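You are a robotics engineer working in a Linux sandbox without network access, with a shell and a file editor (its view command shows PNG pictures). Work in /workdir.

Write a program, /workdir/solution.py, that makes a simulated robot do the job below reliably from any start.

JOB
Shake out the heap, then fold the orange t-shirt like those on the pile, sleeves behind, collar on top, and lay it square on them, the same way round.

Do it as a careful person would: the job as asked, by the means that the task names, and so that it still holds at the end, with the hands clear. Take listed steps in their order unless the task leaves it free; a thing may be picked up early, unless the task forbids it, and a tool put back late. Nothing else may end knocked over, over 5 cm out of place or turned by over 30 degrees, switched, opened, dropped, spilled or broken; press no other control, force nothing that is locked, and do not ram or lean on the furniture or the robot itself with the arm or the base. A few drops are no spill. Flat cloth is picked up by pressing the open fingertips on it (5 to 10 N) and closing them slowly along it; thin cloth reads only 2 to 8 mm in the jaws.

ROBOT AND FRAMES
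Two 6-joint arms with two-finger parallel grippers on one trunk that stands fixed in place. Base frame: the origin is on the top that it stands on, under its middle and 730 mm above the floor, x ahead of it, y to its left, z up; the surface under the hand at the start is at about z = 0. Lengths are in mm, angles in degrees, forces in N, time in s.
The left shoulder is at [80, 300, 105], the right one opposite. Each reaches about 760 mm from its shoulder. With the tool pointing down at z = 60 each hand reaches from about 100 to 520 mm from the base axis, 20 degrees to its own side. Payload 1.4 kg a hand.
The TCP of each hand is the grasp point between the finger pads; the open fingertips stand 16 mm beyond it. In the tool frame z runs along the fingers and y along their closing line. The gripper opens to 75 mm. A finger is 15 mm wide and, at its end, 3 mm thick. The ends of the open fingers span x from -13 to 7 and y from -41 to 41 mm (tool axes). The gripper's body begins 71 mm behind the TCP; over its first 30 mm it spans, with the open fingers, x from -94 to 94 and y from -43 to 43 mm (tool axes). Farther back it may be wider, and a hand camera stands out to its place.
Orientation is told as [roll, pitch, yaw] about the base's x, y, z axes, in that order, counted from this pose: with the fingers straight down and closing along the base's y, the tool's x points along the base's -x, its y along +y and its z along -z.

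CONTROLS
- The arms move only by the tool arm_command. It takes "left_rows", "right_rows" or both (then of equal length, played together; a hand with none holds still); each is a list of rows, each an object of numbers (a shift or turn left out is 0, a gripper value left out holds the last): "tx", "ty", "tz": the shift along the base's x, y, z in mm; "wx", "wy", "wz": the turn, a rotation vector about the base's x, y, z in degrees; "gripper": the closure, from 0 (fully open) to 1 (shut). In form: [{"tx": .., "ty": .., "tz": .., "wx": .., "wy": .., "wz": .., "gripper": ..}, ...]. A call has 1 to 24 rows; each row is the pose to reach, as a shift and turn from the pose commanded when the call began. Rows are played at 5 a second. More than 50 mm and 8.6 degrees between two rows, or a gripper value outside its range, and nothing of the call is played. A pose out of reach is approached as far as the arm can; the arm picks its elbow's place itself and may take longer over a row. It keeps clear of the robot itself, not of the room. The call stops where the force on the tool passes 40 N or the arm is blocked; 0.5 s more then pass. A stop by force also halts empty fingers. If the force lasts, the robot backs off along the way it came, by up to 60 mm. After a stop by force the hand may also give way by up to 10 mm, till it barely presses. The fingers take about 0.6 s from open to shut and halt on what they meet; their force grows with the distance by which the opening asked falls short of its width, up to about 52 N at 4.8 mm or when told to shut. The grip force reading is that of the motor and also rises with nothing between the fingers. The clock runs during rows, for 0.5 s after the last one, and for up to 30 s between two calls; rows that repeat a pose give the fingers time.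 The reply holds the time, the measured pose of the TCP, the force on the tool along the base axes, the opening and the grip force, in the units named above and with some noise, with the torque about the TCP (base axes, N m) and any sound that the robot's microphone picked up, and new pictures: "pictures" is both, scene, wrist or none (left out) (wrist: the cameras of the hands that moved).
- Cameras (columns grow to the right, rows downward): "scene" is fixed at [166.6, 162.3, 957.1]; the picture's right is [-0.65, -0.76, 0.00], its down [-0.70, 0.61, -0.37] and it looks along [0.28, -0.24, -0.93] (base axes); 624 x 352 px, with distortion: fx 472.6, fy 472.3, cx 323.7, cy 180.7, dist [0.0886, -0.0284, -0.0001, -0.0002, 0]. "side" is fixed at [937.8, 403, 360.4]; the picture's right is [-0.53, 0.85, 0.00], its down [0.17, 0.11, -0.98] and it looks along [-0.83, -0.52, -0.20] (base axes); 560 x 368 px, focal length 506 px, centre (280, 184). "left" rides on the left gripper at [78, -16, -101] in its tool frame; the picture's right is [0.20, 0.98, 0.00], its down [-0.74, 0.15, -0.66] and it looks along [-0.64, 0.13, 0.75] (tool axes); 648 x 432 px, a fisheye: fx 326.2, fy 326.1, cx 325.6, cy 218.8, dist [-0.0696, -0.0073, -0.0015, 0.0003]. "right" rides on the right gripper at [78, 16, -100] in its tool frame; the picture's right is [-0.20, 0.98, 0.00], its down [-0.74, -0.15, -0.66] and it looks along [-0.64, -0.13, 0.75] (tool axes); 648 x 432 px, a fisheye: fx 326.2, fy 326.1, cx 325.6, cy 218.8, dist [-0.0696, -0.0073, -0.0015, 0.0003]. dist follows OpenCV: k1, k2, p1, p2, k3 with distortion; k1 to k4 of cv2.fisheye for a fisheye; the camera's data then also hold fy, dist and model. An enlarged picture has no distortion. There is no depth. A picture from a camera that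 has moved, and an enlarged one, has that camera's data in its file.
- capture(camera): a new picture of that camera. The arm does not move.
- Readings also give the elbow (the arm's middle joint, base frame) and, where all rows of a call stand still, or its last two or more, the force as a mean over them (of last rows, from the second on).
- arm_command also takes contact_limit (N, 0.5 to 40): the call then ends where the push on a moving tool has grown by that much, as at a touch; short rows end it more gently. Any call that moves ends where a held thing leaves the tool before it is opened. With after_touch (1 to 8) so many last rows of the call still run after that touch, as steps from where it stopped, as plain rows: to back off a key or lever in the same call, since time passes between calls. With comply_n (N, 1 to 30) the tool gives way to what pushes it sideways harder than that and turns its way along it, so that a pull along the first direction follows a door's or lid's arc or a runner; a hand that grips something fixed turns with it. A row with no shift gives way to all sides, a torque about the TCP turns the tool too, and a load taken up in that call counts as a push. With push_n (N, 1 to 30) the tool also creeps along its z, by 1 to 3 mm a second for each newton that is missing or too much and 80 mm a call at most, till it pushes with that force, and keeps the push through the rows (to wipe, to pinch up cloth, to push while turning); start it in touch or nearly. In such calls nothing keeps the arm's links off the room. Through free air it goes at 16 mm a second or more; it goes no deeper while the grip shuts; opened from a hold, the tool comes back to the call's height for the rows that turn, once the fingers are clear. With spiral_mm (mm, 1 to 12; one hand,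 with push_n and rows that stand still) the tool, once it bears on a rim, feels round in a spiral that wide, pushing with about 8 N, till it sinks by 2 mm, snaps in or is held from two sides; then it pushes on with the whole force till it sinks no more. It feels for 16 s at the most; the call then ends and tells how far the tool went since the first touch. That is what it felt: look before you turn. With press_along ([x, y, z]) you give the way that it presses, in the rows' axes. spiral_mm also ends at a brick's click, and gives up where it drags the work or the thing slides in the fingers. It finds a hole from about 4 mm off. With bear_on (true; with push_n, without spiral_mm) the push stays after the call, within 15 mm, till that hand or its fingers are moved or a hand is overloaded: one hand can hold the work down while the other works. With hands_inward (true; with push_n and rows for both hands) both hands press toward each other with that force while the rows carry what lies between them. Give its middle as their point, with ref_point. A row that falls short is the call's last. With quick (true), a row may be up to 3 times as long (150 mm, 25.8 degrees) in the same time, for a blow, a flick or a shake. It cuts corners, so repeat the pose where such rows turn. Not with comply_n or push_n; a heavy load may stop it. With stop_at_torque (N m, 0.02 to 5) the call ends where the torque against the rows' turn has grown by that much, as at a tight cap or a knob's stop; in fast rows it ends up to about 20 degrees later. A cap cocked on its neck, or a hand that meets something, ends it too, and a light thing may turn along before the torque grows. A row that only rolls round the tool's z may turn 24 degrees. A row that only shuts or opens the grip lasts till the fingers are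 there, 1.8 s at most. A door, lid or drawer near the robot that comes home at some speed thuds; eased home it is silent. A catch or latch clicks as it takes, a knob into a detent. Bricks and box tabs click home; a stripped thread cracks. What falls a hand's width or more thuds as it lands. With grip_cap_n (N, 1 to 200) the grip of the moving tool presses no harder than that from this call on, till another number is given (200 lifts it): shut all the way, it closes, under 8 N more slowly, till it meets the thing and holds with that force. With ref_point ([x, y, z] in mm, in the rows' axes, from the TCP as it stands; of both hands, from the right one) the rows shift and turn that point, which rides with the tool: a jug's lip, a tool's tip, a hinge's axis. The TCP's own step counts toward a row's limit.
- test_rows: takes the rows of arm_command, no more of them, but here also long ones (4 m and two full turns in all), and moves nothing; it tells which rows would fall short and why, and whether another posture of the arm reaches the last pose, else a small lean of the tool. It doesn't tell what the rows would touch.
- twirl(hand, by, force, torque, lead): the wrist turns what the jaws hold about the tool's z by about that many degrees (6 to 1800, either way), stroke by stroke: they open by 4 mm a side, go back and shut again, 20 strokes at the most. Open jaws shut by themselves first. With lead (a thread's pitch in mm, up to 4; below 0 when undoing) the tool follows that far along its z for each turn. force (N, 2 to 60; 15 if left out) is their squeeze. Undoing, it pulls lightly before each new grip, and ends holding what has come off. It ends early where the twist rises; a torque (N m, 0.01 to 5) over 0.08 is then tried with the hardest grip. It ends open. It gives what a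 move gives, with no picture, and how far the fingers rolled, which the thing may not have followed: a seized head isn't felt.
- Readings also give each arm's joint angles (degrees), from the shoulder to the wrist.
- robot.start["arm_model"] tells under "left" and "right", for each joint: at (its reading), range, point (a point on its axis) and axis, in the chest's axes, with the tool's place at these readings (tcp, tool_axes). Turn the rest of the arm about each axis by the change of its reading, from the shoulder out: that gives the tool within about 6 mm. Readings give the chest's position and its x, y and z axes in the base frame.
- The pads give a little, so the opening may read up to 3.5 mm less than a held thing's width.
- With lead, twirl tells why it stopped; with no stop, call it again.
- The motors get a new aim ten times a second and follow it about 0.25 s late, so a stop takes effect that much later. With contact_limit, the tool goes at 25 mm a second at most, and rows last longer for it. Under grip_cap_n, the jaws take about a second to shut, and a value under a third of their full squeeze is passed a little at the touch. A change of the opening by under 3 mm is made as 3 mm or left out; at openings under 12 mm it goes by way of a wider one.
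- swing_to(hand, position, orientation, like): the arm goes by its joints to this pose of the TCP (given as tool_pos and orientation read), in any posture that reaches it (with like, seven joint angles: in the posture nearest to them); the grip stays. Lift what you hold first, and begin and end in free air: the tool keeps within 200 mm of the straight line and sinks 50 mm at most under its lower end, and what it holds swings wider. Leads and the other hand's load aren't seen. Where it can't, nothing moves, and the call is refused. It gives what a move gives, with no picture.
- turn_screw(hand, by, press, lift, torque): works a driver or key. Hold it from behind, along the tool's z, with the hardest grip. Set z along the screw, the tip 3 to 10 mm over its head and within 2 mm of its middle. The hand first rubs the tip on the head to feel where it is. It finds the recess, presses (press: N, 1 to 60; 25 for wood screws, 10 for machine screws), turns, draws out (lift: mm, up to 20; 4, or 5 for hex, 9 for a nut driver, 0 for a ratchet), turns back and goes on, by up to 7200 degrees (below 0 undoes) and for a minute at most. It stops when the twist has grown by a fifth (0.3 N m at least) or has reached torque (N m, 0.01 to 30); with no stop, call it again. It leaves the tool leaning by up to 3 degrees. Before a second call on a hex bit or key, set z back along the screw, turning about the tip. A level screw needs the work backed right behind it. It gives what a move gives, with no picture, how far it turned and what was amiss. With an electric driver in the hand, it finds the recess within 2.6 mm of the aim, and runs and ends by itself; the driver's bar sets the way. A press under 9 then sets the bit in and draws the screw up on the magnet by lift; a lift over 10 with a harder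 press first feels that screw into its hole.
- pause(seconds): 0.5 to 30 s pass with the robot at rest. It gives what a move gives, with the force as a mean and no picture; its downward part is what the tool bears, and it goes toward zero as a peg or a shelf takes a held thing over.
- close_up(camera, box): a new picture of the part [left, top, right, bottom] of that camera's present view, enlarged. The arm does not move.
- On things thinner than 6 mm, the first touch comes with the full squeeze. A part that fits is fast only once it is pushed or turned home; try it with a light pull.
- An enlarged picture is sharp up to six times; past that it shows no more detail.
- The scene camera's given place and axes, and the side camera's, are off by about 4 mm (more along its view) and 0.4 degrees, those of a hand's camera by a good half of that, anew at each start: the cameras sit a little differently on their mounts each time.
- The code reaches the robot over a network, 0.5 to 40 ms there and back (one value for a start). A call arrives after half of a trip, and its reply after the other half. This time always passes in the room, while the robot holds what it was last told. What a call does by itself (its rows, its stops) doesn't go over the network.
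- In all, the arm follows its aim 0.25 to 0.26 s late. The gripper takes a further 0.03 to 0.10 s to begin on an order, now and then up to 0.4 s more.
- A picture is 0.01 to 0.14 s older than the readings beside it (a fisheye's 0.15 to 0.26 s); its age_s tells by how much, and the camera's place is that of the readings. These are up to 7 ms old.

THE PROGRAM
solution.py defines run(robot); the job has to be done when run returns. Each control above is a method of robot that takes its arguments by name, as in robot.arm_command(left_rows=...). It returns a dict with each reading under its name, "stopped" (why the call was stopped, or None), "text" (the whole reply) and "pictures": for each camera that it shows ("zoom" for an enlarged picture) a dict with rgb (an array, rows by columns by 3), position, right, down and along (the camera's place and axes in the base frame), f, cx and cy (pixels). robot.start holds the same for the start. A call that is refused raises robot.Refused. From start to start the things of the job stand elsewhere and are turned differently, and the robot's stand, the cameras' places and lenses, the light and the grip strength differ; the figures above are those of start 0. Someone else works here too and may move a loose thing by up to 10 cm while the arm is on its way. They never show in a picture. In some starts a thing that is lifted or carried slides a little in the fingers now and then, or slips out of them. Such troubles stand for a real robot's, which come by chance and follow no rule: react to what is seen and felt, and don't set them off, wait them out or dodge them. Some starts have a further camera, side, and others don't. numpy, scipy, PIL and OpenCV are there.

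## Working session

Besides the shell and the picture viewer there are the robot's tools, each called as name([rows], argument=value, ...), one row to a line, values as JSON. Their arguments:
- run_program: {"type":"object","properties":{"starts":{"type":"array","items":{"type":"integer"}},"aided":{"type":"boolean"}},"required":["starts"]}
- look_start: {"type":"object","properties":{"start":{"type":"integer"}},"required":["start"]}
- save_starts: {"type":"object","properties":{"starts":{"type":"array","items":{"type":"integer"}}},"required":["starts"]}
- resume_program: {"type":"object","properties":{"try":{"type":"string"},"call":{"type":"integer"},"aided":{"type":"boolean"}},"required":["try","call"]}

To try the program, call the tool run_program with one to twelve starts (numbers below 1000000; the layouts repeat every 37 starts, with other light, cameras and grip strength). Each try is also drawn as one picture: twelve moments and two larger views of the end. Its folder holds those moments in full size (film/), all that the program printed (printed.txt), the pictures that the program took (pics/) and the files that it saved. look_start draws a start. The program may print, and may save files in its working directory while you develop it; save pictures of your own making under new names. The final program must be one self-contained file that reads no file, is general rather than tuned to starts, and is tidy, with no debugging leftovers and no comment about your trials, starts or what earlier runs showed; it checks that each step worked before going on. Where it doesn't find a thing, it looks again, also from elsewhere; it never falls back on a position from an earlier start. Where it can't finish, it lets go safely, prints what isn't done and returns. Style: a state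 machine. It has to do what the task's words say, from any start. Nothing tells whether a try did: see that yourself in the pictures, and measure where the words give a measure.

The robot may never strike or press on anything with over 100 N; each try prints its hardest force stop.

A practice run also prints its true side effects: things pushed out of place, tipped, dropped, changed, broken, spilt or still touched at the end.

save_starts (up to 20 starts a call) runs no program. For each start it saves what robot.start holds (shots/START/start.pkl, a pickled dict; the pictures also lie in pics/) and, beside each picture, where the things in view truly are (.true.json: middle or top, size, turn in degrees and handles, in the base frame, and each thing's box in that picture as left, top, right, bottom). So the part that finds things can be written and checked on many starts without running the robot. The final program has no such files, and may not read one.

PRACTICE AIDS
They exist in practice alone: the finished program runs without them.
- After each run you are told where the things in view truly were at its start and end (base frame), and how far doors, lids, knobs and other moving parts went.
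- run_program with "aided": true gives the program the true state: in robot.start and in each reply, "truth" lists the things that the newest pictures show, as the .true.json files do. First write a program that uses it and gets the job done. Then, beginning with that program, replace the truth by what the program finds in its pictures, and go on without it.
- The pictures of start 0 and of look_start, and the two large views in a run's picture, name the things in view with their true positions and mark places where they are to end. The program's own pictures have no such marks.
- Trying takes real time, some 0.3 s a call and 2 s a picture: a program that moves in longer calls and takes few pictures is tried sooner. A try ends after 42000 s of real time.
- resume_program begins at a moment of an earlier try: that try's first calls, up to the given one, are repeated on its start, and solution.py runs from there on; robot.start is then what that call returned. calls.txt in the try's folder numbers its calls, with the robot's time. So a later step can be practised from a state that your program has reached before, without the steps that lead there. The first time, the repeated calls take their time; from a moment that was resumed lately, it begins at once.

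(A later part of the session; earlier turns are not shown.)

```bash
cd /workdir; cat dev/src/g_shirt.py
```

```text
# ---------------------------------------------------------------- the shirt as seen

def mirrored(half):
    """A line that runs from the right side to the left, given by its left half."""
    half = np.array(half, float)
    return np.vstack([half[:0:-1] * [1.0, -1.0], half])


class Pattern:
    """A stretch of outline, with the cloth on its left, as points on and beside it and their depths in the cloth."""

    def __init__(self, corners, margin=3.0):
        lengths = np.r_[0.0, np.cumsum(norm(np.diff(corners, axis=0)))]
        line = between(corners, np.interp(np.linspace(0, lengths[-1], 60), lengths, np.arange(len(corners))))
        inward = left_of(unit(np.gradient(line, axis=0)))
        self.points = np.vstack([line - margin * inward, line + 3.0 * inward])
        self.depths = np.repeat([-margin, 3.0], len(line))
        self.turn_step = np.degrees(1.0 / norm(line).mean())


# The flat shirt, counted from the middle of its hem toward the collar.
LENGTH, HALF_WIDTH, WAIST, ARMPIT = 405.0, 152.0, 185.0, 225.0
HALF_STRIP = 83.0       # how far from the middle the sides are folded in
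CHEST_LENGTH = 142.0    # from the lower edge of the printed dot to the back of the collar
HEM_END = Pattern(mirrored([[0, 0], [0, HALF_WIDTH - 3], [130, HALF_WIDTH]])[::-1], 20.0)
COLLAR_END = Pattern(mirrored([[0, 0], [2, 30], [13, 53], [-1, 78]]))


class Sight:
    """The outline of the largest thing in a mask of a mosaic."""

    def __init__(self, mosaic, mask):
        self.mosaic, self.grid = mosaic, mosaic.grid
        self.outline = self.grid.outline(opened(closed(mask, 3), 1))
        if self.outline is None or len(self.outline) < 120:
            raise Lost("a shirt is not where it was")
        self.mask = self.grid.fill(self.outline)
        self.depth = depth_in(self.mask, self.grid.step)
        self.points = self.grid.points[self.mask]
        self.area = len(self.points) * self.grid.step ** 2
        in_view = depth_in(np.pad(self.mosaic.seen[1:-1, 1:-1], 1), self.grid.step)
        self.whole = (self.grid.sample(in_view, self.outline) < 4.0).sum() < 30

    def within(self, tip, radius=36.0):
        """A place for a pinch: the middle of the cloth near a point of the outline."""
        return self.points[norm(self.points - tip) < radius].mean(0)

    def tips(self):
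        return cv2.approxPolyDP(cv2.convexHull(self.outline.astype(np.float32)), 22.0, True)[:, 0].astype(float)

    def nearest(self, point):
        return self.outline[norm(self.outline - point).argmin()]

    def tip_near(self, point, outward):
        return self.outline[(self.outline @ unit(outward) - 0.5 * norm(self.outline - point)).argmax()]

    def reach(self, frame, asides):
        """How far ahead the cloth reaches in a frame, at each of these distances aside; NaN where there is none."""
        u, v = frame.local(self.outline).T
        return np.array([max(u[np.abs(v - aside) < 3.0], default=np.nan) for aside in asides])

    def midline(self, guess, low, high):
        """The frame along the middle of the cloth within a stretch of a guessed frame."""
        stations = np.linspace(low, high, 12)
        middles = (self.reach(guess.turned(90.0), -stations) - self.reach(guess.turned(-90.0), stations)) / 2
        slope, aside = np.polyfit(stations, np.nan_to_num(middles), 1)
        return Frame(guess.place([0.0, aside]), guess.bearing + np.degrees(np.arctan(slope)))

    def find(self, pattern, near=None, slack=np.inf):
        """The frame in which a pattern fits the outline best, and the misfit.

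        Near a given frame, straying from it by the slack counts like a mm of misfit.
        """
        def misfits(poses):
            spots = poses[..., None, :2] + pattern.points @ turn(2, -poses[..., 2])[..., :2, :2]
            return np.sqrt(np.minimum((self.grid.sample(self.depth, spots) - pattern.depths) ** 2, 900.0).mean(-1))

        def costs(poses):
            return np.hypot(misfits(poses), norm(poses - [*near.origin, near.bearing]) / slack if near else 0.0)

        if near:
            origins, bearings = Grid(near.origin, 54.0, 6.0).spots, near.bearing + np.arange(-24, 25, 6)
        else:
            origins, bearings = self.outline[::5], np.arange(0.0, 360.0, 6.0)
        poses = np.c_[np.repeat(origins, len(bearings), 0), np.tile(bearings, len(origins))]
        poses = poses[np.argsort(costs(poses))[:24]]
        moves = np.array(list(itertools.product((0, -1, 1, -2, 2), repeat=3))) * [1.0, 1.0, pattern.turn_step]
        for step in (3.0, 2.0, 1.0, 0.5):
            poses = poses + step * moves[costs(poses[:, None] + step * moves).argmin(1)]
        best = poses[costs(poses).argmin()]
        return Frame(best[:2], wrap(best[2])), misfits(best)

    def printed(self):
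        """A mask of the light print on the shirt's front: a dot with lettering under it."""
        tint, inner = self.mosaic.tint, self.depth > 8.0
        return inner & (tint[..., 1] > np.median(tint[inner][:, 1]) + 0.35) & ~is_orange(tint - [0.04, 0.0, 0.0])

    def shows_print(self):
        return self.printed().sum() > 100

    def chest_length(self, frame):
        """How far the cloth reaches beyond the lower edge of the printed dot, along a frame that leads to the collar."""
        dot = opened(self.printed() & (blueness(self.mosaic.tint) < -0.35), 2)
        if dot.sum() < 40:
            return 0.0
        collar = np.median(np.nan_to_num(self.reach(frame, [-25.0, 0.0, 25.0])))
        return collar - np.percentile(frame.local(self.grid.points[dot])[:, 0], 5)


def look_at_shirt(eyes, around, z=3.0, colour=is_orange):
    """Look at the place around these points, and further where the shirt goes on beyond what was seen."""
    around, views, count = np.asarray(around, float)[:, :2], [], 3
    for _ in range(3):
        grid = Grid(around, 30.0, 50.0)
        near = depth_in(grid.fill(cv2.convexHull(around.astype(np.float32))[:, 0]), grid.step) > -30
        views += eyes.look(grid.points[near], count, z)
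        mosaic = Mosaic(eyes, views, Grid(around, 150.0, 2.0), z)
        sight = Sight(mosaic, mosaic.mask(colour))
        if sight.whole:
            break
        around, count = sight.outline + 40.0 * unit(sight.outline - sight.points.mean(0)), 2
    return sight


@dataclass
class Body:
    """The outstretched shirt: its frame leads from the middle of the hem to the middle of the collar."""
    sight: Sight
    frame: Frame
    length: float
    collar_misfit: float

    def outermost(self, side, low, high):
        """The point of the outline farthest out on a side (1 left, -1 right) within a stretch, in the body's frame."""
        local = self.frame.local(self.sight.outline)
        return local[np.where((local[:, 0] > low) & (local[:, 0] < high), side * local[:, 1], -np.inf).argmax()]

    def edges(self, side):
        """How far the cloth reaches to a side, at places from the hem up to the shoulder."""
        return np.array([side * self.outermost(side, u - 4, u + 4)[1] for u in np.linspace(30, self.length - 45, 14)])

    def cuffs(self, low=ARMPIT):
        return np.array([self.outermost(side, low, np.inf) for side in (1, -1)])

    def sleeve_reach(self):
        """How far the shorter of the sleeves stands out from the trunk."""
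        return np.abs(self.cuffs()[:, 1]).min() - HALF_WIDTH

    def is_stretched(self):
        return self.collar_misfit < 7.0 and -42.0 < self.length - LENGTH < 32.0

    def is_strip(self):
        left, right = self.edges(1), self.edges(-1)
        even = (left + right).max() < 206.0 and (left + right)[5:9].mean() > 135.0
        return even and np.abs(left - right)[-6:].mean() < 28.0 and self.is_stretched()


def trace_body(sight, guess):
    """The body near a guessed frame, whether its sides are folded in or not."""
    collar, misfit = sight.find(COLLAR_END, guess.ahead(np.nan_to_num(sight.reach(guess, [0.0])[0])), 5.0)
    frame = guess
    for _ in range(2):
        u, v = frame.local(sight.points).T
        hem = np.percentile(u[np.abs(v - np.median(v)) < 60.0], 1) - 4.0
        band = v[(u > hem + 20.0) & (u < hem + 50.0)]
        edges = np.array([np.percentile(band, 99) + 2.0, 2.0 - np.percentile(band, 1)])
        excess = edges - np.where(edges > (HALF_WIDTH + HALF_STRIP) / 2, HALF_WIDTH, HALF_STRIP)
        origin = frame.place([hem, (excess[0] - excess[1]) / 2])
        frame = Frame(origin, angle(collar.origin - origin))
    return Body(sight, frame, norm(collar.origin - frame.origin), misfit)


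@dataclass
class Packet:
    """The folded shirt on the table: its frame leads from the middle of the fold to the collar."""
    sight: Sight
    frame: Frame
    length: float
    width: float

    def shortfall(self):
        """By how much the collar falls short of its place, where it stands up or lies turned back."""
        return CHEST_LENGTH - self.sight.chest_length(self.frame)

    def is_sound(self):
        square = self.sight.area > 0.8 * self.length * self.width
        return square and 197.0 < self.length < 254.0 and 160.0 < self.width < 215.0 and self.shortfall() < 25.0


def trace_packet(sight, guess):
    """The packet near a guessed frame."""
    frame = sight.midline(guess, *np.percentile(guess.local(sight.points)[:, 0], [12, 70]))
    low, high = np.percentile(frame.local(sight.points), [0.2, 99.8], axis=0) + [[-1.0], [1.0]]
    return Packet(sight, Frame(frame.place([low[0], (low[1] + high[1]) / 2]), frame.bearing), *(high - low))


# ---------------------------------------------------------------- the pile

# A folded shirt, counted from its middle; the frame leads from the collar to the fold.
PILE_RIM = PILE_TOP - 11.0
FOLDED_HALF = np.array([114.0, 94.0])
FOLDED = Pattern(mirrored([[107, 0], [105, 83], [-89, 90], [-103, 60], [-112, 50], [-102, 25], [-99, 0]]))
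FOLDED_CORNERS = np.array([[105.0, 83.0], [105.0, 83.0], [89.0, 88.0], [89.0, 88.0]])
NECK_OPENING = Grid([[-85.0, -30.0], [-40.0, 30.0]], 0.0, 5.0).points
CORNERS = np.array([[1.0, 1.0], [1.0, -1.0], [-1.0, -1.0], [-1.0, 1.0]])


def find_pile(eyes, around):
    """The frame of the pile's top shirt. Its collar shows in the outline, and by being darker than the chest."""
    sight = look_at_shirt(eyes, around, PILE_RIM, is_blue)
    middle, _, bearing = cv2.minAreaRect(sight.outline.astype(np.float32))

    def doubt(fit):
        neck, chest = (sight.grid.sample(sight.mosaic.tint, fit[0].place(k * NECK_OPENING)).mean() for k in (1, -1))
        return fit[1] + 5.0 * (neck - chest)

    pile, misfit = min((sight.find(FOLDED, Frame(np.array(middle), bearing + a)) for a in (0, 90, 180, 270)), key=doubt)
    if misfit > 7.0:
        raise Setback("the pile is not in plain sight")
    return pile


def follow_pile(mosaic, pile):
    """Where the pile has gone, if its top shirt shows outside its place from under the orange one; else None."""
    blue = mosaic.mask(is_blue)
    if opened(blue & (np.abs(pile.local(mosaic.grid.points)) > FOLDED_HALF + 14.0).any(-1), 2).sum() < 150:
        return None
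    evidence = 1.0 * blue - (mosaic.seen & ~blue & ~mosaic.mask(is_orange))
    spots = pile.place(Grid(CORNERS * FOLDED_HALF, -6.0, 6.0).spots)
    shifts = Grid([0.0, 0.0], 120.0, 5.0).spots
    scores = mosaic.grid.sample(evidence, spots + shifts[:, None]).mean(1) - norm(shifts) / 5000.0
    return Frame(pile.origin + shifts[scores.argmax()], pile.bearing)


class Stacked:
    """The shirt on the pile, measured in the pile's frame. Its edges are counted round from the fold."""

    def __init__(self, sight, pile):
        self.sight, self.pile = sight, pile
        frames, local = [pile.turned(90.0 * i) for i in range(4)], pile.local(sight.outline)
        self.corners = local[(local @ (CORNERS * [[1.0, 1.0], [1.0, 1.0], [0.6, 1.0], [0.6, 1.0]]).T).argmax(0)]
        middles = np.array([frame.local(sight.points.mean(0))[1:] for frame in frames])
        asides = middles + np.outer([56.0, 70.0, 56.0, 70.0], np.linspace(-1.0, 1.0, 11))
        reaches = np.nan_to_num([sight.reach(frame, row) for frame, row in zip(frames, asides)])
        outermost = np.array([frame.local(sight.outline)[:, 0].max() for frame in frames])
        self.overhang = outermost - np.tile(FOLDED_HALF, 2)
        self.bulges = outermost - np.percentile(reaches, 65, axis=1)
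        self.skew = np.degrees(np.mean((reaches[:, 0] - reaches[:, -1]) / np.ptp(asides, axis=1)))
        self.fill = sight.area / np.prod(outermost[:2] + outermost[2:])
        collar, self.collar_misfit = sight.find(COLLAR_END, frames[2].ahead(100.0))
        self.collar_aside = pile.local(collar.origin)[1] - (outermost[1] - outermost[3]) / 2

    def lacks(self):
        """How far each corner would have to be drawn out to its place."""
        reaches = self.corners * CORNERS
        opposite = np.c_[reaches[[3, 2, 1, 0], 0], reaches[[1, 0, 3, 2], 1]]
        return CORNERS * (np.maximum((reaches + opposite) / 2, FOLDED_CORNERS) - reaches).clip(min=0.0)

    def is_folded(self):
        oversize = self.overhang[:2] + self.overhang[2:]
        whole = self.sight.shows_print() and self.collar_misfit < 9.0 and norm(self.lacks()).max() < 85.0
        return whole and oversize.max() < 45.0

    def flaw(self):
        """The worst departure from a neat shirt that lies square on the pile, as a share of what is allowed."""
        lengths = np.abs([*self.overhang, *(self.overhang[:2] + self.overhang[2:]), self.collar_aside]) / 25.0
        return max(*lengths, *self.bulges / 18.0, abs(self.skew) / 9.0, (1.0 - self.fill) / 0.2,
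                   self.collar_misfit / 8.0)


def inspect_pile(eyes, pile):
    """Look down on each edge of the pile, and take the shirt's outline there from that view."""
    corners, outward = pile.place(CORNERS * FOLDED_HALF), heading(pile.bearing + np.arange(0.0, 360.0, 90.0))
    z = PILE_TOP + 8.0
    views = [eyes.look_down(np.linspace(corners[1 - i], corners[-i], 5), outward[i], z) for i in range(4)]
    mosaic = Mosaic(eyes, views, Grid(corners, 150.0, 2.0), z)
    beyond = (mosaic.grid.points - pile.origin) @ outward.T - np.tile(FOLDED_HALF, 2)
    nearest = (np.moveaxis(beyond, -1, 0) - 1000.0 * (mosaic.details == 0)).argmax(0)
    return Stacked(Sight(mosaic, np.choose(nearest, is_orange(mosaic.tints)) & mosaic.seen), pile)
```

```bash
cd /workdir; python3 dev/pk.py "smooth|stack" 6 270 075; cat dev/pk.py; cat dev/t41.py; cat dev/trace.py; cat dev/m0.py dev/m1.py dev/x2.py
```

```text
"""pk.py TAG COLS W RUNNOS: looks with that tag"""
import sys,glob,re,os
fs=[]
for no in sys.argv[4:]:
    for d in sorted(glob.glob(f'/workdir/runs/{no}*'),key=lambda d:int(re.search(r'start(\d+)',d)[1])):
        if not os.path.exists(d+'/log.txt'): continue
        fs+=[f'{d}/v{int(n):02d}.jpg' for n in re.findall(r'LOOK (\d+) \d+ #\d+ (?:%s)'%sys.argv[1],open(d+'/log.txt').read())]
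os.system(f'cd /workdir; python3 dev/mk.py {sys.argv[2]} {sys.argv[3]} '+' '.join(fs))
exec(open('/workdir/dev/t40.py').read().split("if __name__")[0])
def landings(nos):
    for no in nos:
        for d in sorted(glob.glob(f'/workdir/runs/{no}*'),key=lambda d:int(re.search(r'start(\d+)',d)[1])):
            if not os.path.exists(d+'/log.txt'): continue
            pile=Frame(np.array([474.,202.]),-23.); over=None
            for l in open(d+'/log.txt'):
                if m:=re.match(r'PILE \[(-?\d+), (-?\d+)\] (\S+)',l): pile=Frame(np.array([float(m[1]),float(m[2])]),float(m[3]))
                if l.startswith('OVERH'): over=l
                if over and (m:=re.match(r'LOOK (\d+)',l)): yield d.split('/')[-1],int(m[1]),pile,over.split()[-1]; over=None
def stacked(run,n,pile):
    s,D=load(run,n,58.); e=D['eyes']; V=iter(unpack(D['views'])); e.look_down=lambda *a:next(V); return inspect_pile(e,pile),D
def upright_pic(tint,grid,pile,half=150):
    g=Grid([0.,0.],half,1.); c=grid.cells(pile.place(g.points)).astype('f4'); return show(cv2.remap(tint.astype('f4'),c[...,0],c[...,1],cv2.INTER_CUBIC))
def sheet(ims,cols):
    ims=ims+[0*ims[0]]*(-len(ims)%cols); cv2.imwrite('/workdir/dev/m.png',np.vstack([np.hstack(ims[i:i+cols]) for i in range(0,len(ims),cols)]))
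def label(im,*t):
    for i,x in enumerate(t): cv2.putText(im,x,(2,12+13*i),0,.42,(0,0,0),3,16); cv2.putText(im,x,(2,12+13*i),0,.42,(255,255,255),1,16)
    return im
if __name__=='__main__':
  ims=[]; seen=set()
  for run,n,pile,top_z in landings(sys.argv[1:]):
    if run in seen: continue
    seen.add(run); k,D=stacked(run,n,pile); m=k.sight.mosaic; i=m.details[:,k.sight.mask].mean(1).argmax()
    ims.append(label(upright_pic(m.tints[i],m.grid,pile,135),f'{run} {n} z{top_z}','flaw %.2f'%k.flaw()))
  sheet(ims,6)
# ======== tracing of the real job
TAG = ['']; PEND = []
def flush_look(marks=(), lines=(), tag=''):
    if PEND:
        eyes, s, call, extra = PEND.pop(); n, SPY[0].n = SPY[0].n, call
        save_sight(SPY[0], eyes, s, '%d #%d %s %s' % (NLOOK[0], call, TAG[0], tag), marks, list(lines) + extra); SPY[0].n = n
def wrapped(owner, name):
    def deco(f):
        old = owner[name] if isinstance(owner, dict) else getattr(owner, name)
        def new(*a, **k): return f(old, *a, **k)
        owner.__setitem__(name, new) if isinstance(owner, dict) else setattr(owner, name, new)
    return deco
@wrapped(globals(), 'look_at_shirt')
def _(old, eyes, around, z=3.0, colour=is_orange):
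    flush_look(); s = old(eyes, around, z, colour)
    if colour is is_orange: PEND.append((eyes, s, SPY[0].n, []))
    return s
@wrapped(globals(), 'find_pile')
def _(old, *a):
    f = old(*a); p = SPY[0].truth.get('folded blue t-shirt')
    log('PILE', R0(f.origin), round(f.bearing, 1), p and ('truth at', R0(f.local(p['centre'])), round(wrap(p['yaw'] - 90 - f.bearing), 1))); return f
@wrapped(globals(), 'trace_body')
def _(old, *a):
    b = old(*a); log('BODY', R0(b.frame.origin), round(b.frame.bearing), 'len %.0f k %.1f' % (b.length, b.collar_misfit), R0(b.edges(1)[::2]), R0(b.edges(-1)[::2]))
    if PEND: PEND[0][3].extend(b.frame.place([[0, k], [b.length, k]]) for k in (HALF_STRIP, -HALF_STRIP))
    return b
@wrapped(Hands, 'pinch')
def _(old, self, plan, *a):
    flush_look([o.stroke.way[0] for o in plan.values()]); log('PINCH', brief(plan), [int(np.ravel(r.stroke.slant)[0]) for r in plan.values()]); return old(self, plan, *a)
@wrapped(Hands, 'brush')
def _(old, self, plan, *a):
    flush_look([o.stroke.way[0] for o in plan.values()]); log('BRUSH', brief(plan)); return old(self, plan, *a)
@wrapped(Table, 'chart')
def _(old, self, eyes, views):
    m = old(self, eyes, views); robot = SPY[0]
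    pickle.dump(dict(start=dict(robot.start), views=pack(views), truth=dict(robot.truth), errors=errors_of(eyes.rig), colour=eyes.table_colour, table={k: v for k, v in self.__dict__.items() if isinstance(v, np.ndarray)}), open('survey.pkl', 'wb'))
    return m
@wrapped(Mosaic, '__init__')
def _(old, self, eyes, views, *a): self.views = list(views); old(self, eyes, views, *a)
@wrapped(globals(), 'trace_packet')
def _(old, *a):
    p = old(*a); log('PACKET', R0(p.frame.origin), round(p.frame.bearing, 1), R0([p.length, p.width]), 'short %.0f' % p.shortfall(), 'fill %.2f' % (p.sight.area / p.length / p.width)); return p
@wrapped(globals(), 'inspect_pile')
def _(old, eyes, pile):
    flush_look(); k = old(eyes, pile); PEND.append((eyes, k.sight, SPY[0].n, [pile.place((CORNERS * FOLDED_HALF)[[0, 1, 2, 3, 0]])])); T = SPY[0].truth.get('orange t-shirt')
    log('OVERHANG far,left,near,right', R0(k.overhang), 'b', R0(k.bulges), 'skew %.0f fill %.2f collar %.0f %.1f flaw %.2f' % (k.skew, k.fill, k.collar_aside, k.collar_misfit, k.flaw()), k.is_folded(), T and T['top_z']); log('LACKS', R0(k.lacks()), T and (R0(np.c_[pile.local(np.array(T['own_corners'])), np.array(T['own_corners'])[:, 2]]), R0(pile.local(T['neck'])))); return k
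@wrapped(Hands, 'plan_onward')
def _(old, self, ways, across=0.0, **m):
    r = old(self, ways, across, **m)
    if 'wipe' in m: log('LAYDOWN span %.0f' % norm(ways['left'][0] - ways['right'][0]), R0((ways['left'][-1] + ways['right'][-1]) / 2), 'run %.0f' % norm((ways['left'][0] - ways['left'][-1])[:2]), 'pull %.0f' % ((self.rig.lag('left') - self.rig.lag('right'))[:2] @ heading(across + 90.)), bool(r))
    return r
def traced(name):
    @wrapped(Job, name)
    def _(old, self, *a):
        if not a:
            if time.time() - SPY[0].t0 > CAP: raise Halt('time')
        TAG[0] = name; t0 = time.process_time()
        try: r = old(self, *a)
        except Setback as e: log('SETBACK', name, e); raise
        if not a and r.name.lower() != name: log('STATE', name, '->', r.name, 'call', SPY[0].n, 't %.0f real %.0f cpu %.1f' % (SPY[0].t, time.time() - SPY[0].t0, time.process_time() - t0))
        return r
for _n in 'survey shake_out fold_sides fold_in_half smooth stack square_up turn_face_down spread_by_hem spread_by_tips fetch'.split(): traced(_n)
def main(robot): Job(robot).run()

def packet_of(j, f):
    j.around = f.ahead(100).place(CORNERS * FOLDED_HALF); j.sight = None
    return trace_packet(j.look(10.0), f)
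def widths(k):
    f = k.pile; us = np.array([80, 40, 0, -40, -70]); log('NOTE sides', R0(k.sight.reach(f.turned(90), -us)), R0(k.sight.reach(f.turned(-90), us)))
def check(robot, j):
    k = inspect_pile(j.eyes, j.pile); widths(k); zoom(robot, at_height(j.pile.origin, 60.)); return k
def brush(robot, j, plan, cuts=(4, 5)):
    H = j.hands; log('BRUSH', brief(plan)); flush_look(); j.sight = None; at = lambda: np.mean([H.tip(h) for h in plan], 0)
    H.rig.travel({**dict.fromkeys(HANDS, PARK), **{h: r.postures[0] for h, r in plan.items()}}, {h: r.stroke.opening for h, r in plan.items()}); H.advance(plan, slice(1, 3), GENTLE)
    for a, b in zip((3, *cuts), (*cuts, -3)):
        H.advance(plan, slice(a, b), CREEP); H.rig.flush(); zoom(robot, at())
    H.advance(plan, slice(-3, None), GENTLE); H.rig.flush()

def zoom(robot, xyz, cam='side', half=110):
    P = robot.capture(camera=cam)['pictures'][cam]; d = np.array(xyz) - P['position']; u, v = np.array([d @ P['right'], d @ P['down']]) / (d @ P['along']) * P['f'] + [P['cx'], P['cy']]
    h, w = P['rgb'].shape[:2]; u = int(np.clip(u, half, w - 1 - half)); v = int(np.clip(v, half, h - 1 - half))
    cv2.imwrite('p%02d_z.jpg' % NSNAP[0], robot.close_up(camera=cam, box=[u - half, v - half, u + half, v + half])['pictures']['zoom']['rgb'][..., ::-1]); NSNAP[0] += 1
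def film(robot, j, plan, cuts, pace, pause=None):
    H = j.hands; j.sight = None; H.pinch(plan); at = lambda: np.mean([H.tip(h) for h in plan], 0) * [1, 1, .7]; zoom(robot, at())
    for a, b in zip([3] + cuts, cuts + [-3]):
        H.advance(plan, slice(a, b), pace)
        if b == pause: H.rig.stay(3)
        H.check_hold(plan); zoom(robot, at())
    log('WIDTHS', [H.rig.width(h) for h in plan]); H.let_go(plan); zoom(robot, at() * [1, 1, .3])
CAP = 4200
@wrapped(Job, 'shake_out')
def _(old, self):
    if time.time() - SPY[0].t0 > 2700 or self.fold: raise Halt('slow')
    return old(self)
@wrapped(Job, 'square_up')
def _(old, self):
    TAG[0] = 'square_up'
    widths(inspect_pile(self.eyes, self.pile)); snap(SPY[0]); raise Halt('checked')
@wrapped(Hands, 'let_go')
def _(old, self, plan):
    if TAG[0] in ('stack', 'fold_in_half'):
        try: zoom(SPY[0], np.mean([self.tip(h) for h in plan], 0))
        except Exception: pass
    return old(self, plan)
```

View /workdir/dev/m.png

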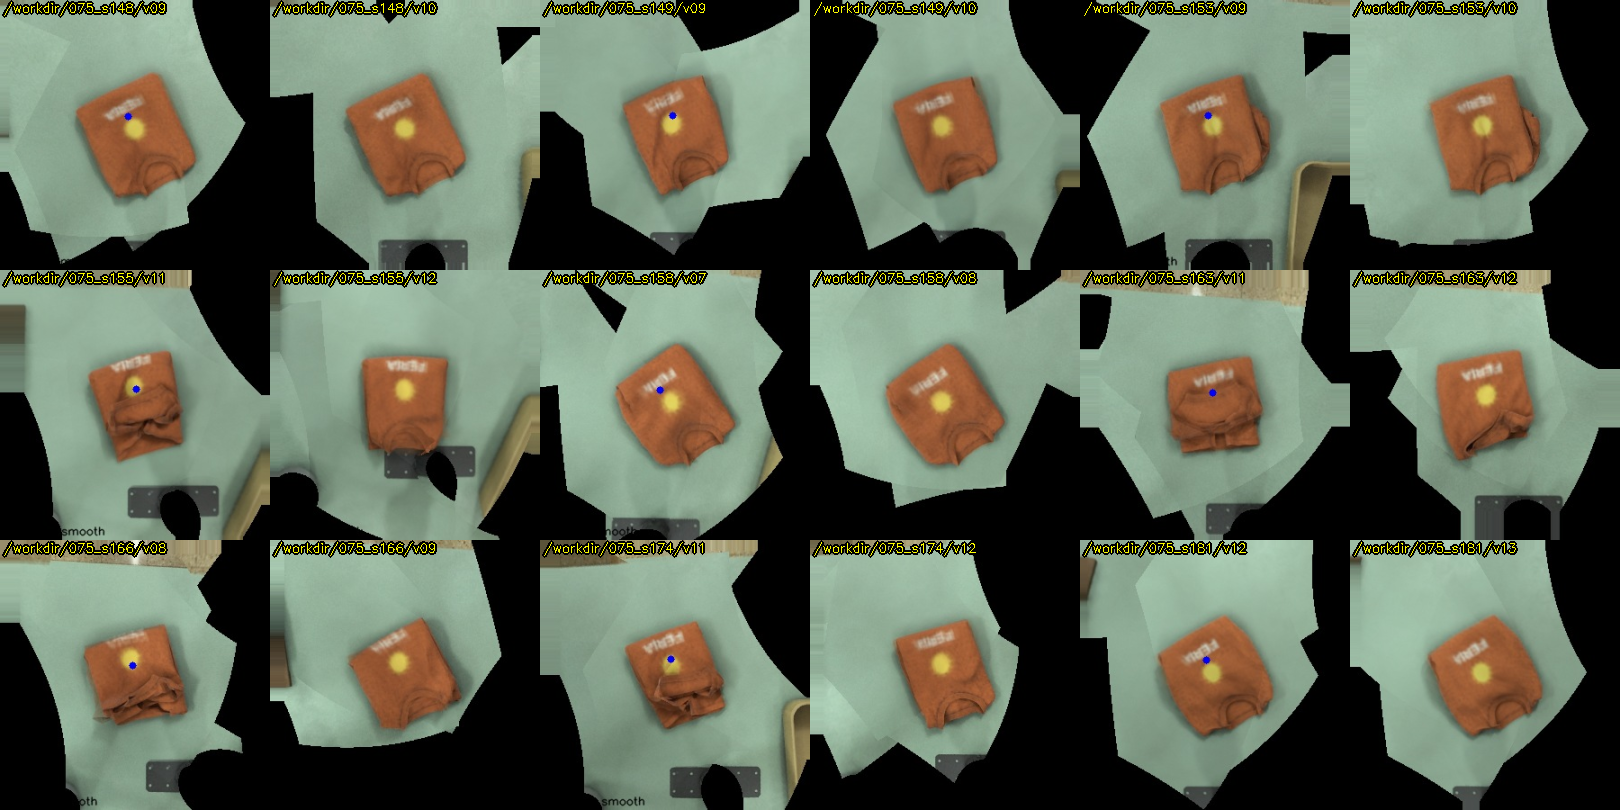

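```bash
cd /workdir; python3 dev/mk.py 6 270 $(for s in 148 149 158 181 163 174 155 166 153; do ls runs/075_start$s/p*_z.jpg; done); cat dev/src/c_rig.py; sed -n 1,209p dev/src/a_kin.py
```

```text
# ---------------------------------------------------------------- motion

class Setback(Exception):
    """A step did not go as planned, so that the things have to be looked at anew."""


class Lost(Setback):
    """A shirt is not where it was, so that the whole table has to be searched."""


PARK = np.array([-60.0, -20.0, 75.0, 80.0, 90.0, 0.0])
DRAWN_IN = np.array([-60.0, -35.0, 83.0, 78.0, 90.0, 0.0])
JAWS, HELD_WIDTH = 75.0, 0.9
ROW_NAMES = ("tx", "ty", "tz", "wx", "wy", "wz", "gripper")
# Paces, as the longest step between two rows.
CREEP, GENTLE, CARRYING, STEADY, BRISK, FLICK = 14.0, 26.0, 33.0, 46.0, 90.0, 140.0


def between(keys, stations):
    """Values at fractional row numbers of a table."""
    keys = np.asarray(keys, float)
    flat = keys.reshape(len(keys), -1)
    columns = [np.interp(stations, np.arange(len(keys)), column) for column in flat.T]
    return np.stack(columns, -1).reshape(np.shape(stations) + keys.shape[1:])


def dense(keys, count):
    """A table with `count` rows on each of its legs."""
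    return between(keys, np.arange(count * (len(keys) - 1) + 1) / count)


class Rig:
    """Both arms. Moves are queued as rows of postures and jaw openings, and played by flush."""

    def __init__(self, robot):
        self.robot, self.reply = robot, robot.start
        self.cameras = {hand: Camera(robot.start, hand) for hand in HANDS}
        self.arms = {hand: Arm(hand, np.zeros(len(ERROR_SIZES))) for hand in HANDS}
        self.random = np.random.default_rng(0)
        self.opening = dict.fromkeys(HANDS, JAWS)
        self.queue, self.aim, self.commanded = [], {}, {}
        self.adrift = False     # whether a move has ended early, which leaves the commanded pose in doubt
        self.take_stock()

    def take_stock(self):
        self.queue = []
        self.aim = self.joints()
        self.commanded = {hand: read_pose(self.reply, hand) for hand in HANDS}

    def joints(self):
        return {hand: read_joints(self.reply, hand) for hand in HANDS}

    def lag(self, hand):
        """How far the tool is held back from its aim."""
        return np.subtract(*self.arms[hand].pose([self.aim[hand], read_joints(self.reply, hand)])[0])

    def width(self, hand):
        return self.reply[hand + "_width"]

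    def stay(self, rows=1, openings=None):
        self.opening = {**self.opening, **(openings or {})}
        self.queue += [(self.aim, self.opening)] * rows

    def lead(self, paths, pace, openings=None):
        """Queue rows that take each of these hands through its postures, all in step."""
        keys = {hand: np.vstack([self.aim[hand], path]) for hand, path in paths.items()}
        legs = max(map(len, keys.values())) - 1
        stations = np.linspace(0, legs, 24 * legs + 1)
        effort = np.full(24 * legs, 1e-6)
        for hand, postures in keys.items():
            q = between(postures, stations)
            p, axes = NOMINAL[hand].pose(q)
            turns = Rotation.from_matrix(axes[1:] @ axes[:-1].transpose(0, 2, 1)).magnitude()
            effort = np.maximum.reduce([effort, norm(np.diff(p, axis=0)), 6.0 * np.degrees(turns),
                                        4.5 * np.abs(np.diff(q, axis=0)).max(1)])
        spent = np.r_[0.0, np.cumsum(effort)]
        for station in np.interp(np.linspace(0, spent[-1], int(np.ceil(spent[-1] / pace)) + 1)[1:], spent, stations):
            self.aim = {**self.aim, **{hand: between(postures, station) for hand, postures in keys.items()}}
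            self.stay(1, openings)

    def rows(self, hand, steps):
        """These steps as a table of shifts, turns and closures from the pose commanded last."""
        origin, origin_axes = self.commanded[hand]
        p, axes = NOMINAL[hand].pose([aim[hand] for aim, _ in steps])
        turns = Rotation.from_matrix(axes @ origin_axes.T).as_rotvec(degrees=True)
        return np.c_[p - origin, turns, [1.0 - opening[hand] / JAWS for _, opening in steps]]

    def flush(self):
        while self.queue:
            tables = {hand: self.rows(hand, self.queue[:24]) for hand in HANDS}
            # A call stays short of a half turn, where the rotation vector jumps.
            count = min(np.cumprod(norm(table[:, 3:6]) < 160.0).sum() for table in tables.values())
            rows = {h + "_rows": [dict(zip(ROW_NAMES, row)) for row in tables[h][:count].tolist()] for h in HANDS}
            try:
                self.reply = self.robot.arm_command(**rows, quick=True)
            except self.robot.Refused as refusal:
                self.queue, self.aim = [], self.joints()
                raise Setback(f"a move was refused: {refusal}") from refusal
            stop = self.reply["stopped"] or ""
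            slip = re.search(r"row (\d+) \((left|right) hand\): the held thing left", stop)
            shortfalls = re.findall(r"short by ([\d.]+) mm and ([\d.]+) degrees", self.reply["text"])
            if slip and self.width(slip[2]) >= HELD_WIDTH:
                # Cloth that buckles between the jaws ends a call as if it had slipped out.
                self.commanded = {hand: read_pose(self.reply, hand) for hand in HANDS}
                self.queue = self.queue[max(int(slip[1]) - 1, 1):]
            elif stop or (np.array(shortfalls, float) > 4.0).any():
                self.reply, self.adrift = self.robot.pause(seconds=0.5), True
                self.take_stock()
                raise Setback(f"a move ended early: {stop or 'out of reach'}")
            else:
                self.commanded = {hand: NOMINAL[hand].pose(self.queue[count - 1][0][hand]) for hand in HANDS}
                self.queue = self.queue[count:]

    def gaps(self, pairs):
        """For pairs of postures: each arm's height, gap to the robot and outreach, and the gap between the arms."""
        balls = [self.arms[hand].balls(pairs[:, i]) for i, hand in enumerate(HANDS)]
        heights = [(b[:, FROM_ELBOW, 2] - BALL_RADII[FROM_ELBOW]).min(-1) for b in balls]
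        return np.stack(heights + [own_gap(b) for b in balls] + [*outreach(pairs).T, arms_gap(*balls)], -1)

    def travel(self, goals, openings=None):
        """Queue a way through free air to these postures."""
        ends = np.array([[self.aim[hand] for hand in HANDS], [goals.get(hand, self.aim[hand]) for hand in HANDS]])
        needed = np.minimum([100.0, 100.0, 15.0, 15.0, 50.0, 50.0, 30.0], self.gaps(ends).min(0) - 3.0)
        # Detours lead through blends of the two ends and the drawn-in posture, with the first joint blended apart.
        blends = self.random.dirichlet([0.3] * 3, (1500, 2, 2, 2))[..., [0, 1, 1, 1, 1, 1], :]
        detours = (blends * np.stack([*ends, [DRAWN_IN] * 2], -1)).sum(-1)
        ways = [ends] + [np.array([ends[0], *detour[:1 + i % 2], ends[1]]) for i, detour in enumerate(detours)]
        for way in sorted(ways, key=lambda w: np.abs(np.diff(w, axis=0)).max((1, 2)).sum() + 10 * len(w)):
            if (self.gaps(between(way, np.linspace(0, len(way) - 1, 20 * len(way)))) > needed).all():
                for pair in way[1:]:
                    self.lead(dict(zip(HANDS, pair)), BRISK, openings)
                return
        raise Setback("the arms find no free way")

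    def park(self):
        """Park both arms. A swing to the very pose that they are in makes the commanded pose certain again."""
        self.travel(dict.fromkeys(HANDS, PARK))
        self.flush()
        for hand in HANDS * self.adrift:
            p, axes = NOMINAL[hand].pose(PARK)
            orientation = Rotation.from_matrix(axes @ FINGERS_DOWN).as_euler("xyz", degrees=True)
            try:
                self.reply = self.robot.swing_to(hand=hand, position=p.tolist(), orientation=orientation.tolist())
            except self.robot.Refused as refusal:
                raise Setback(f"a swing was refused: {refusal}") from refusal
            self.commanded[hand] = p, axes
        self.adrift = False

    def photograph(self, hand, q):
        """A view from this posture, with the other arm parked."""
        self.travel({hand: q, OTHER[hand]: PARK}, dict.fromkeys(HANDS, 0.0))
        self.stay(2)
        self.flush()
        return View(hand, self.robot.capture(camera=hand)["pictures"][hand]["rgb"], self.joints())


"""Shake out a heaped t-shirt, fold it like those on the pile and lay it on them."""
import copy
import itertools
import re
from contextlib import suppress
from dataclasses import dataclass, replace
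from enum import Enum

import cv2
import numpy as np
from scipy import ndimage
from scipy.spatial.transform import Rotation

# Lengths are in mm and angles in degrees throughout.

# ---------------------------------------------------------------- geometry

UP = np.array([0.0, 0.0, 1.0])


def norm(v):
    return np.linalg.norm(v, axis=-1)


def unit(v):
    return v / (norm(v)[..., None] + 1e-9)


def heading(deg):
    return np.stack([np.cos(np.radians(deg)), np.sin(np.radians(deg))], -1)


def angle(v):
    return np.degrees(np.arctan2(v[..., 1], v[..., 0]))


def wrap(deg, period=360.0):
    return (deg + period / 2) % period - period / 2


def left_of(v):
    return np.stack([-v[..., 1], v[..., 0]], -1)


def at_height(xy, z):
    xy = np.asarray(xy, float)[..., :2]
    return np.concatenate([xy, np.broadcast_to(np.asarray(z, float)[..., None], xy[..., :1].shape)], -1)


def turn(axis, deg):
    """Rotation matrices about the x (0), y (1) or z (2) axis."""
    a = np.radians(deg)
    i, j = (axis + 1) % 3, (axis + 2) % 3
    m = np.zeros(np.shape(a) + (3, 3))
    m[..., axis, axis] = 1.0
    m[..., i, i] = m[..., j, j] = np.cos(a)
    m[..., j, i], m[..., i, j] = np.sin(a), -np.sin(a)
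    return m


@dataclass
class Frame:
    """A place and a bearing on the table. Its own coordinates count along the bearing and to the left of it."""
    origin: np.ndarray
    bearing: float

    def place(self, local):
        return self.origin + np.asarray(local, float) @ turn(2, self.bearing)[:2, :2].T

    def ahead(self, distance):
        return Frame(self.place([distance, 0.0]), self.bearing)

    def turned(self, deg):
        return Frame(self.origin, self.bearing + deg)

    def local(self, xy):
        return (np.asarray(xy)[..., :2] - self.origin) @ turn(2, self.bearing)[:2, :2]


# ---------------------------------------------------------------- arm model

HANDS = ("left", "right")
OTHER = {"left": "right", "right": "left"}
FINGERS_DOWN = np.diag([-1.0, 1.0, -1.0])
UPPER_ARM, FOREARM, WRIST, ELBOW_SET = 264.0, 252.3, 74.0, 13.77
TOOL = np.array([44.0, 0.0, 166.3])
JOINT_LOW = np.array([-144.0, -60.0, 30.0, -84.0, 12.0, -114.0])
JOINT_HIGH = np.array([168.0, 108.0, 148.0, 85.0, 168.0, 114.0])
STIFFNESS = np.array([80.0, 80.0, 80.0, 35.0, 18.0, 18.0]) * 1000.0  # N mm for each radian
MID_RANGE = np.array([0.0, 25.0, 75.0, 80.0, 90.0, 0.0])
# The arm as balls (x, y, z, radius) on its foot, upper arm, forearm, wrist and gripper.
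LINK_BALLS = [np.array(balls, float) for balls in (
    [[0, 74, -66, 36], [0, -74, -66, 36], [0, 0, -32, 52]],
    [[-12, 0, 0, 55], [-4, 0, 42, 46], [0, 0, 100, 38], [0, 0, 155, 40], [0, 0, 210, 40], [0, 0, 264, 48]],
    [[-58, 0, 0, 46], [-46, -37, 29, 54], [-55, 0, 60, 46], [-35, 0, 125, 40], [-15, 0, 195, 46], [0, 0, 252, 49]],
    [[-5, 0, 74, 40], [-74, 0, 76, 34], [-78, 0, 45, 27]],
    [[-44, 0, -125, 36], [-44, 0, -75, 32], [-85, 41, -55, 14], [-85, -41, -55, 14], [0, 44, -53, 12],
     [0, -44, -53, 12], [42, -12, -119, 14], [87, -20, -107, 18], [-4, 24, 4, 14], [-4, -24, 4, 14]])]
BALL_RADII = np.vstack(LINK_BALLS)[:, 3]
UP_TO_ELBOW, FROM_ELBOW, LONG_LINKS, FROM_WRIST = slice(8), slice(8, None), slice(2, 15), slice(15, None)
WRIST_AND_PALM = slice(14, -2)
MAST_BALLS = at_height(np.full((14, 2), [-12.0, 0.0]), np.arange(20.0, 580.0, 40.0))
MAST_RADII = np.where(MAST_BALLS[:, 2] < 130, 52.0, 32.0)


def link_pitches(q):
    return np.radians(np.cumsum(q[..., 1:4], -1) - [0.0, ELBOW_SET, 0.0])


class Arm:
    """Kinematics of one arm. Joint values are always motor readings; poses are where the tool really is."""

    def __init__(self, hand, errors=None):
        self.side = 1.0 if hand == "left" else -1.0
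        self.foot = self.base = np.array([60.0, 300.0 * self.side, 105.0])
        self.offsets, self.sags = np.zeros(6), False
        if errors is not None:
            # The joints' offsets turn the tool everywhere, but hardly shift it in the middle of its range.
            self.errors, middle = errors, self.pose(MID_RANGE)[0]
            self.offsets, shift, self.camera_shift, self.camera_turn = np.split(errors, [6, 9, 12])
            self.base, self.sags = self.foot + shift + middle - self.pose(MID_RANGE)[0], True

    def deviation(self, q):
        """What the joints stand off their readings: fixed offsets and the sag under the links' weight."""
        d = np.zeros(q.shape) + self.offsets
        if self.sags:
            d[..., 1:4] += np.sin(link_pitches(q)) @ [[0.65, 0.0, 0.0], [0.39, 0.35, 0.0], [0.12, 0.11, 0.3]]
        return d

    def chain(self, q):
        """The place and the axes of the upper arm, the forearm, the wrist and the tool."""
        q = np.asarray(q, float)
        j1, j2, j3, j4, j5, j6 = np.moveaxis(q + self.deviation(q), -1, 0)
        yaw = turn(2, -self.side * j1)
        upper, fore, hand = (yaw @ turn(1, a) for a in (j2, j2 + j3 - ELBOW_SET, j2 + j3 + j4))
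        shoulder = self.base + 20.0 * yaw[..., 0]
        elbow = shoulder + UPPER_ARM * upper[..., 2]
        wrist = elbow + FOREARM * fore[..., 2]
        axes = hand @ turn(0, -self.side * (j5 - 90.0)) @ turn(2, -self.side * j6)
        return (shoulder, upper), (elbow, fore), (wrist, hand), (wrist + WRIST * hand[..., 2] + axes @ TOOL, axes)

    def pose(self, q):
        return self.chain(q)[-1]

    def balls(self, q):
        links = (self.foot + np.zeros(np.shape(q)[:-1] + (3,)), np.eye(3)), *self.chain(q)
        return np.concatenate([place[..., None, :] + balls[:, :3] * [1.0, self.side, 1.0] @ np.swapaxes(axes, -1, -2)
                               for (place, axes), balls in zip(links, LINK_BALLS)], -2)

    def joints(self, p, axes):
        """Readings that put the tool at this pose; NaN where it is out of reach."""
        d = p - axes @ TOOL - self.base
        out = at_height(heading(angle(d)), 0.0)
        x, z = axes[..., 0], axes[..., 2]
        pitch = np.arctan2((z * out).sum(-1), z[..., 2]) % (2 * np.pi)
        r = norm(d[..., :2]) - 20.0 - WRIST * np.sin(pitch)
        h = d[..., 2] - WRIST * np.cos(pitch)
        bend = np.arccos(np.clip((r * r + h * h - UPPER_ARM ** 2 - FOREARM ** 2) / (2 * UPPER_ARM * FOREARM), -1, 1))
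        j2 = np.arctan2(r, h) - np.arctan2(FOREARM * np.sin(bend), UPPER_ARM + FOREARM * np.cos(bend))
        j3 = bend + np.radians(ELBOW_SET)
        j5 = np.pi / 2 + self.side * np.arcsin(np.clip(np.cross(out, z)[..., 2], -1, 1))
        unrolled = out * np.cos(pitch)[..., None] - UP * np.sin(pitch)[..., None]
        j6 = -self.side * np.arctan2((np.cross(unrolled, x) * z).sum(-1), (unrolled * x).sum(-1))
        real = np.degrees(np.stack([-self.side * np.radians(angle(d)), j2, j3, pitch - j2 - j3, j5, j6], -1))
        q = real - self.deviation(real - self.offsets)
        return np.where(((q > JOINT_LOW) & (q < JOINT_HIGH)).all(-1, keepdims=True), q, np.nan)

    def pressing(self, q, newtons):
        """The aim with which the soft joints, held up at q, press the tool down with this force."""
        levers = (self.pose(q + np.degrees(1e-3) * np.eye(6))[0] - self.pose(q)[0])[:, 2] / 1e-3
        return q - np.degrees(newtons * levers / STIFFNESS)

    def bearing(self, p):
        return angle(np.asarray(p)[..., :2] - self.base[:2])


def outreach(q):
    """How far the wrist lies out from the first joint's axis. Close to that axis the arm can't be steered."""
    return 20.0 + np.sin(link_pitches(q)) @ [UPPER_ARM, FOREARM, WRIST]


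def own_gap(balls):
    """Least distance of a hand from its own foot and upper arm, and of the arm from the robot's mast."""
    own = ball_gap(balls[..., FROM_WRIST, :], BALL_RADII[FROM_WRIST], balls[..., UP_TO_ELBOW, :], BALL_RADII[UP_TO_ELBOW])
    mast = norm(balls[..., :2] - [-6.0, 0.0]) - BALL_RADII - np.where(balls[..., 2] < 100, 52.0, 30.0)
    return np.minimum(own, mast.min(-1))


def ball_gap(a, a_radii, b, b_radii):
    squares = (a * a).sum(-1)[..., None] + (b * b).sum(-1)[..., None, :] - 2.0 * a @ np.swapaxes(b, -1, -2)
    return (np.sqrt(np.abs(squares)) - (a_radii[:, None] + b_radii)).min((-1, -2))


def arms_gap(a, b):
    return ball_gap(a, BALL_RADII, b, BALL_RADII)


NOMINAL = {hand: Arm(hand) for hand in HANDS}


def read_pose(reply, hand):
    axes = Rotation.from_euler("xyz", reply[hand + "_orientation"], degrees=True).as_matrix() @ FINGERS_DOWN
    return np.array(reply[hand + "_tool_pos"], float), axes


def read_joints(reply, hand):
    return np.delete(np.array(reply[hand + "_joint angles"], float), 2)
```

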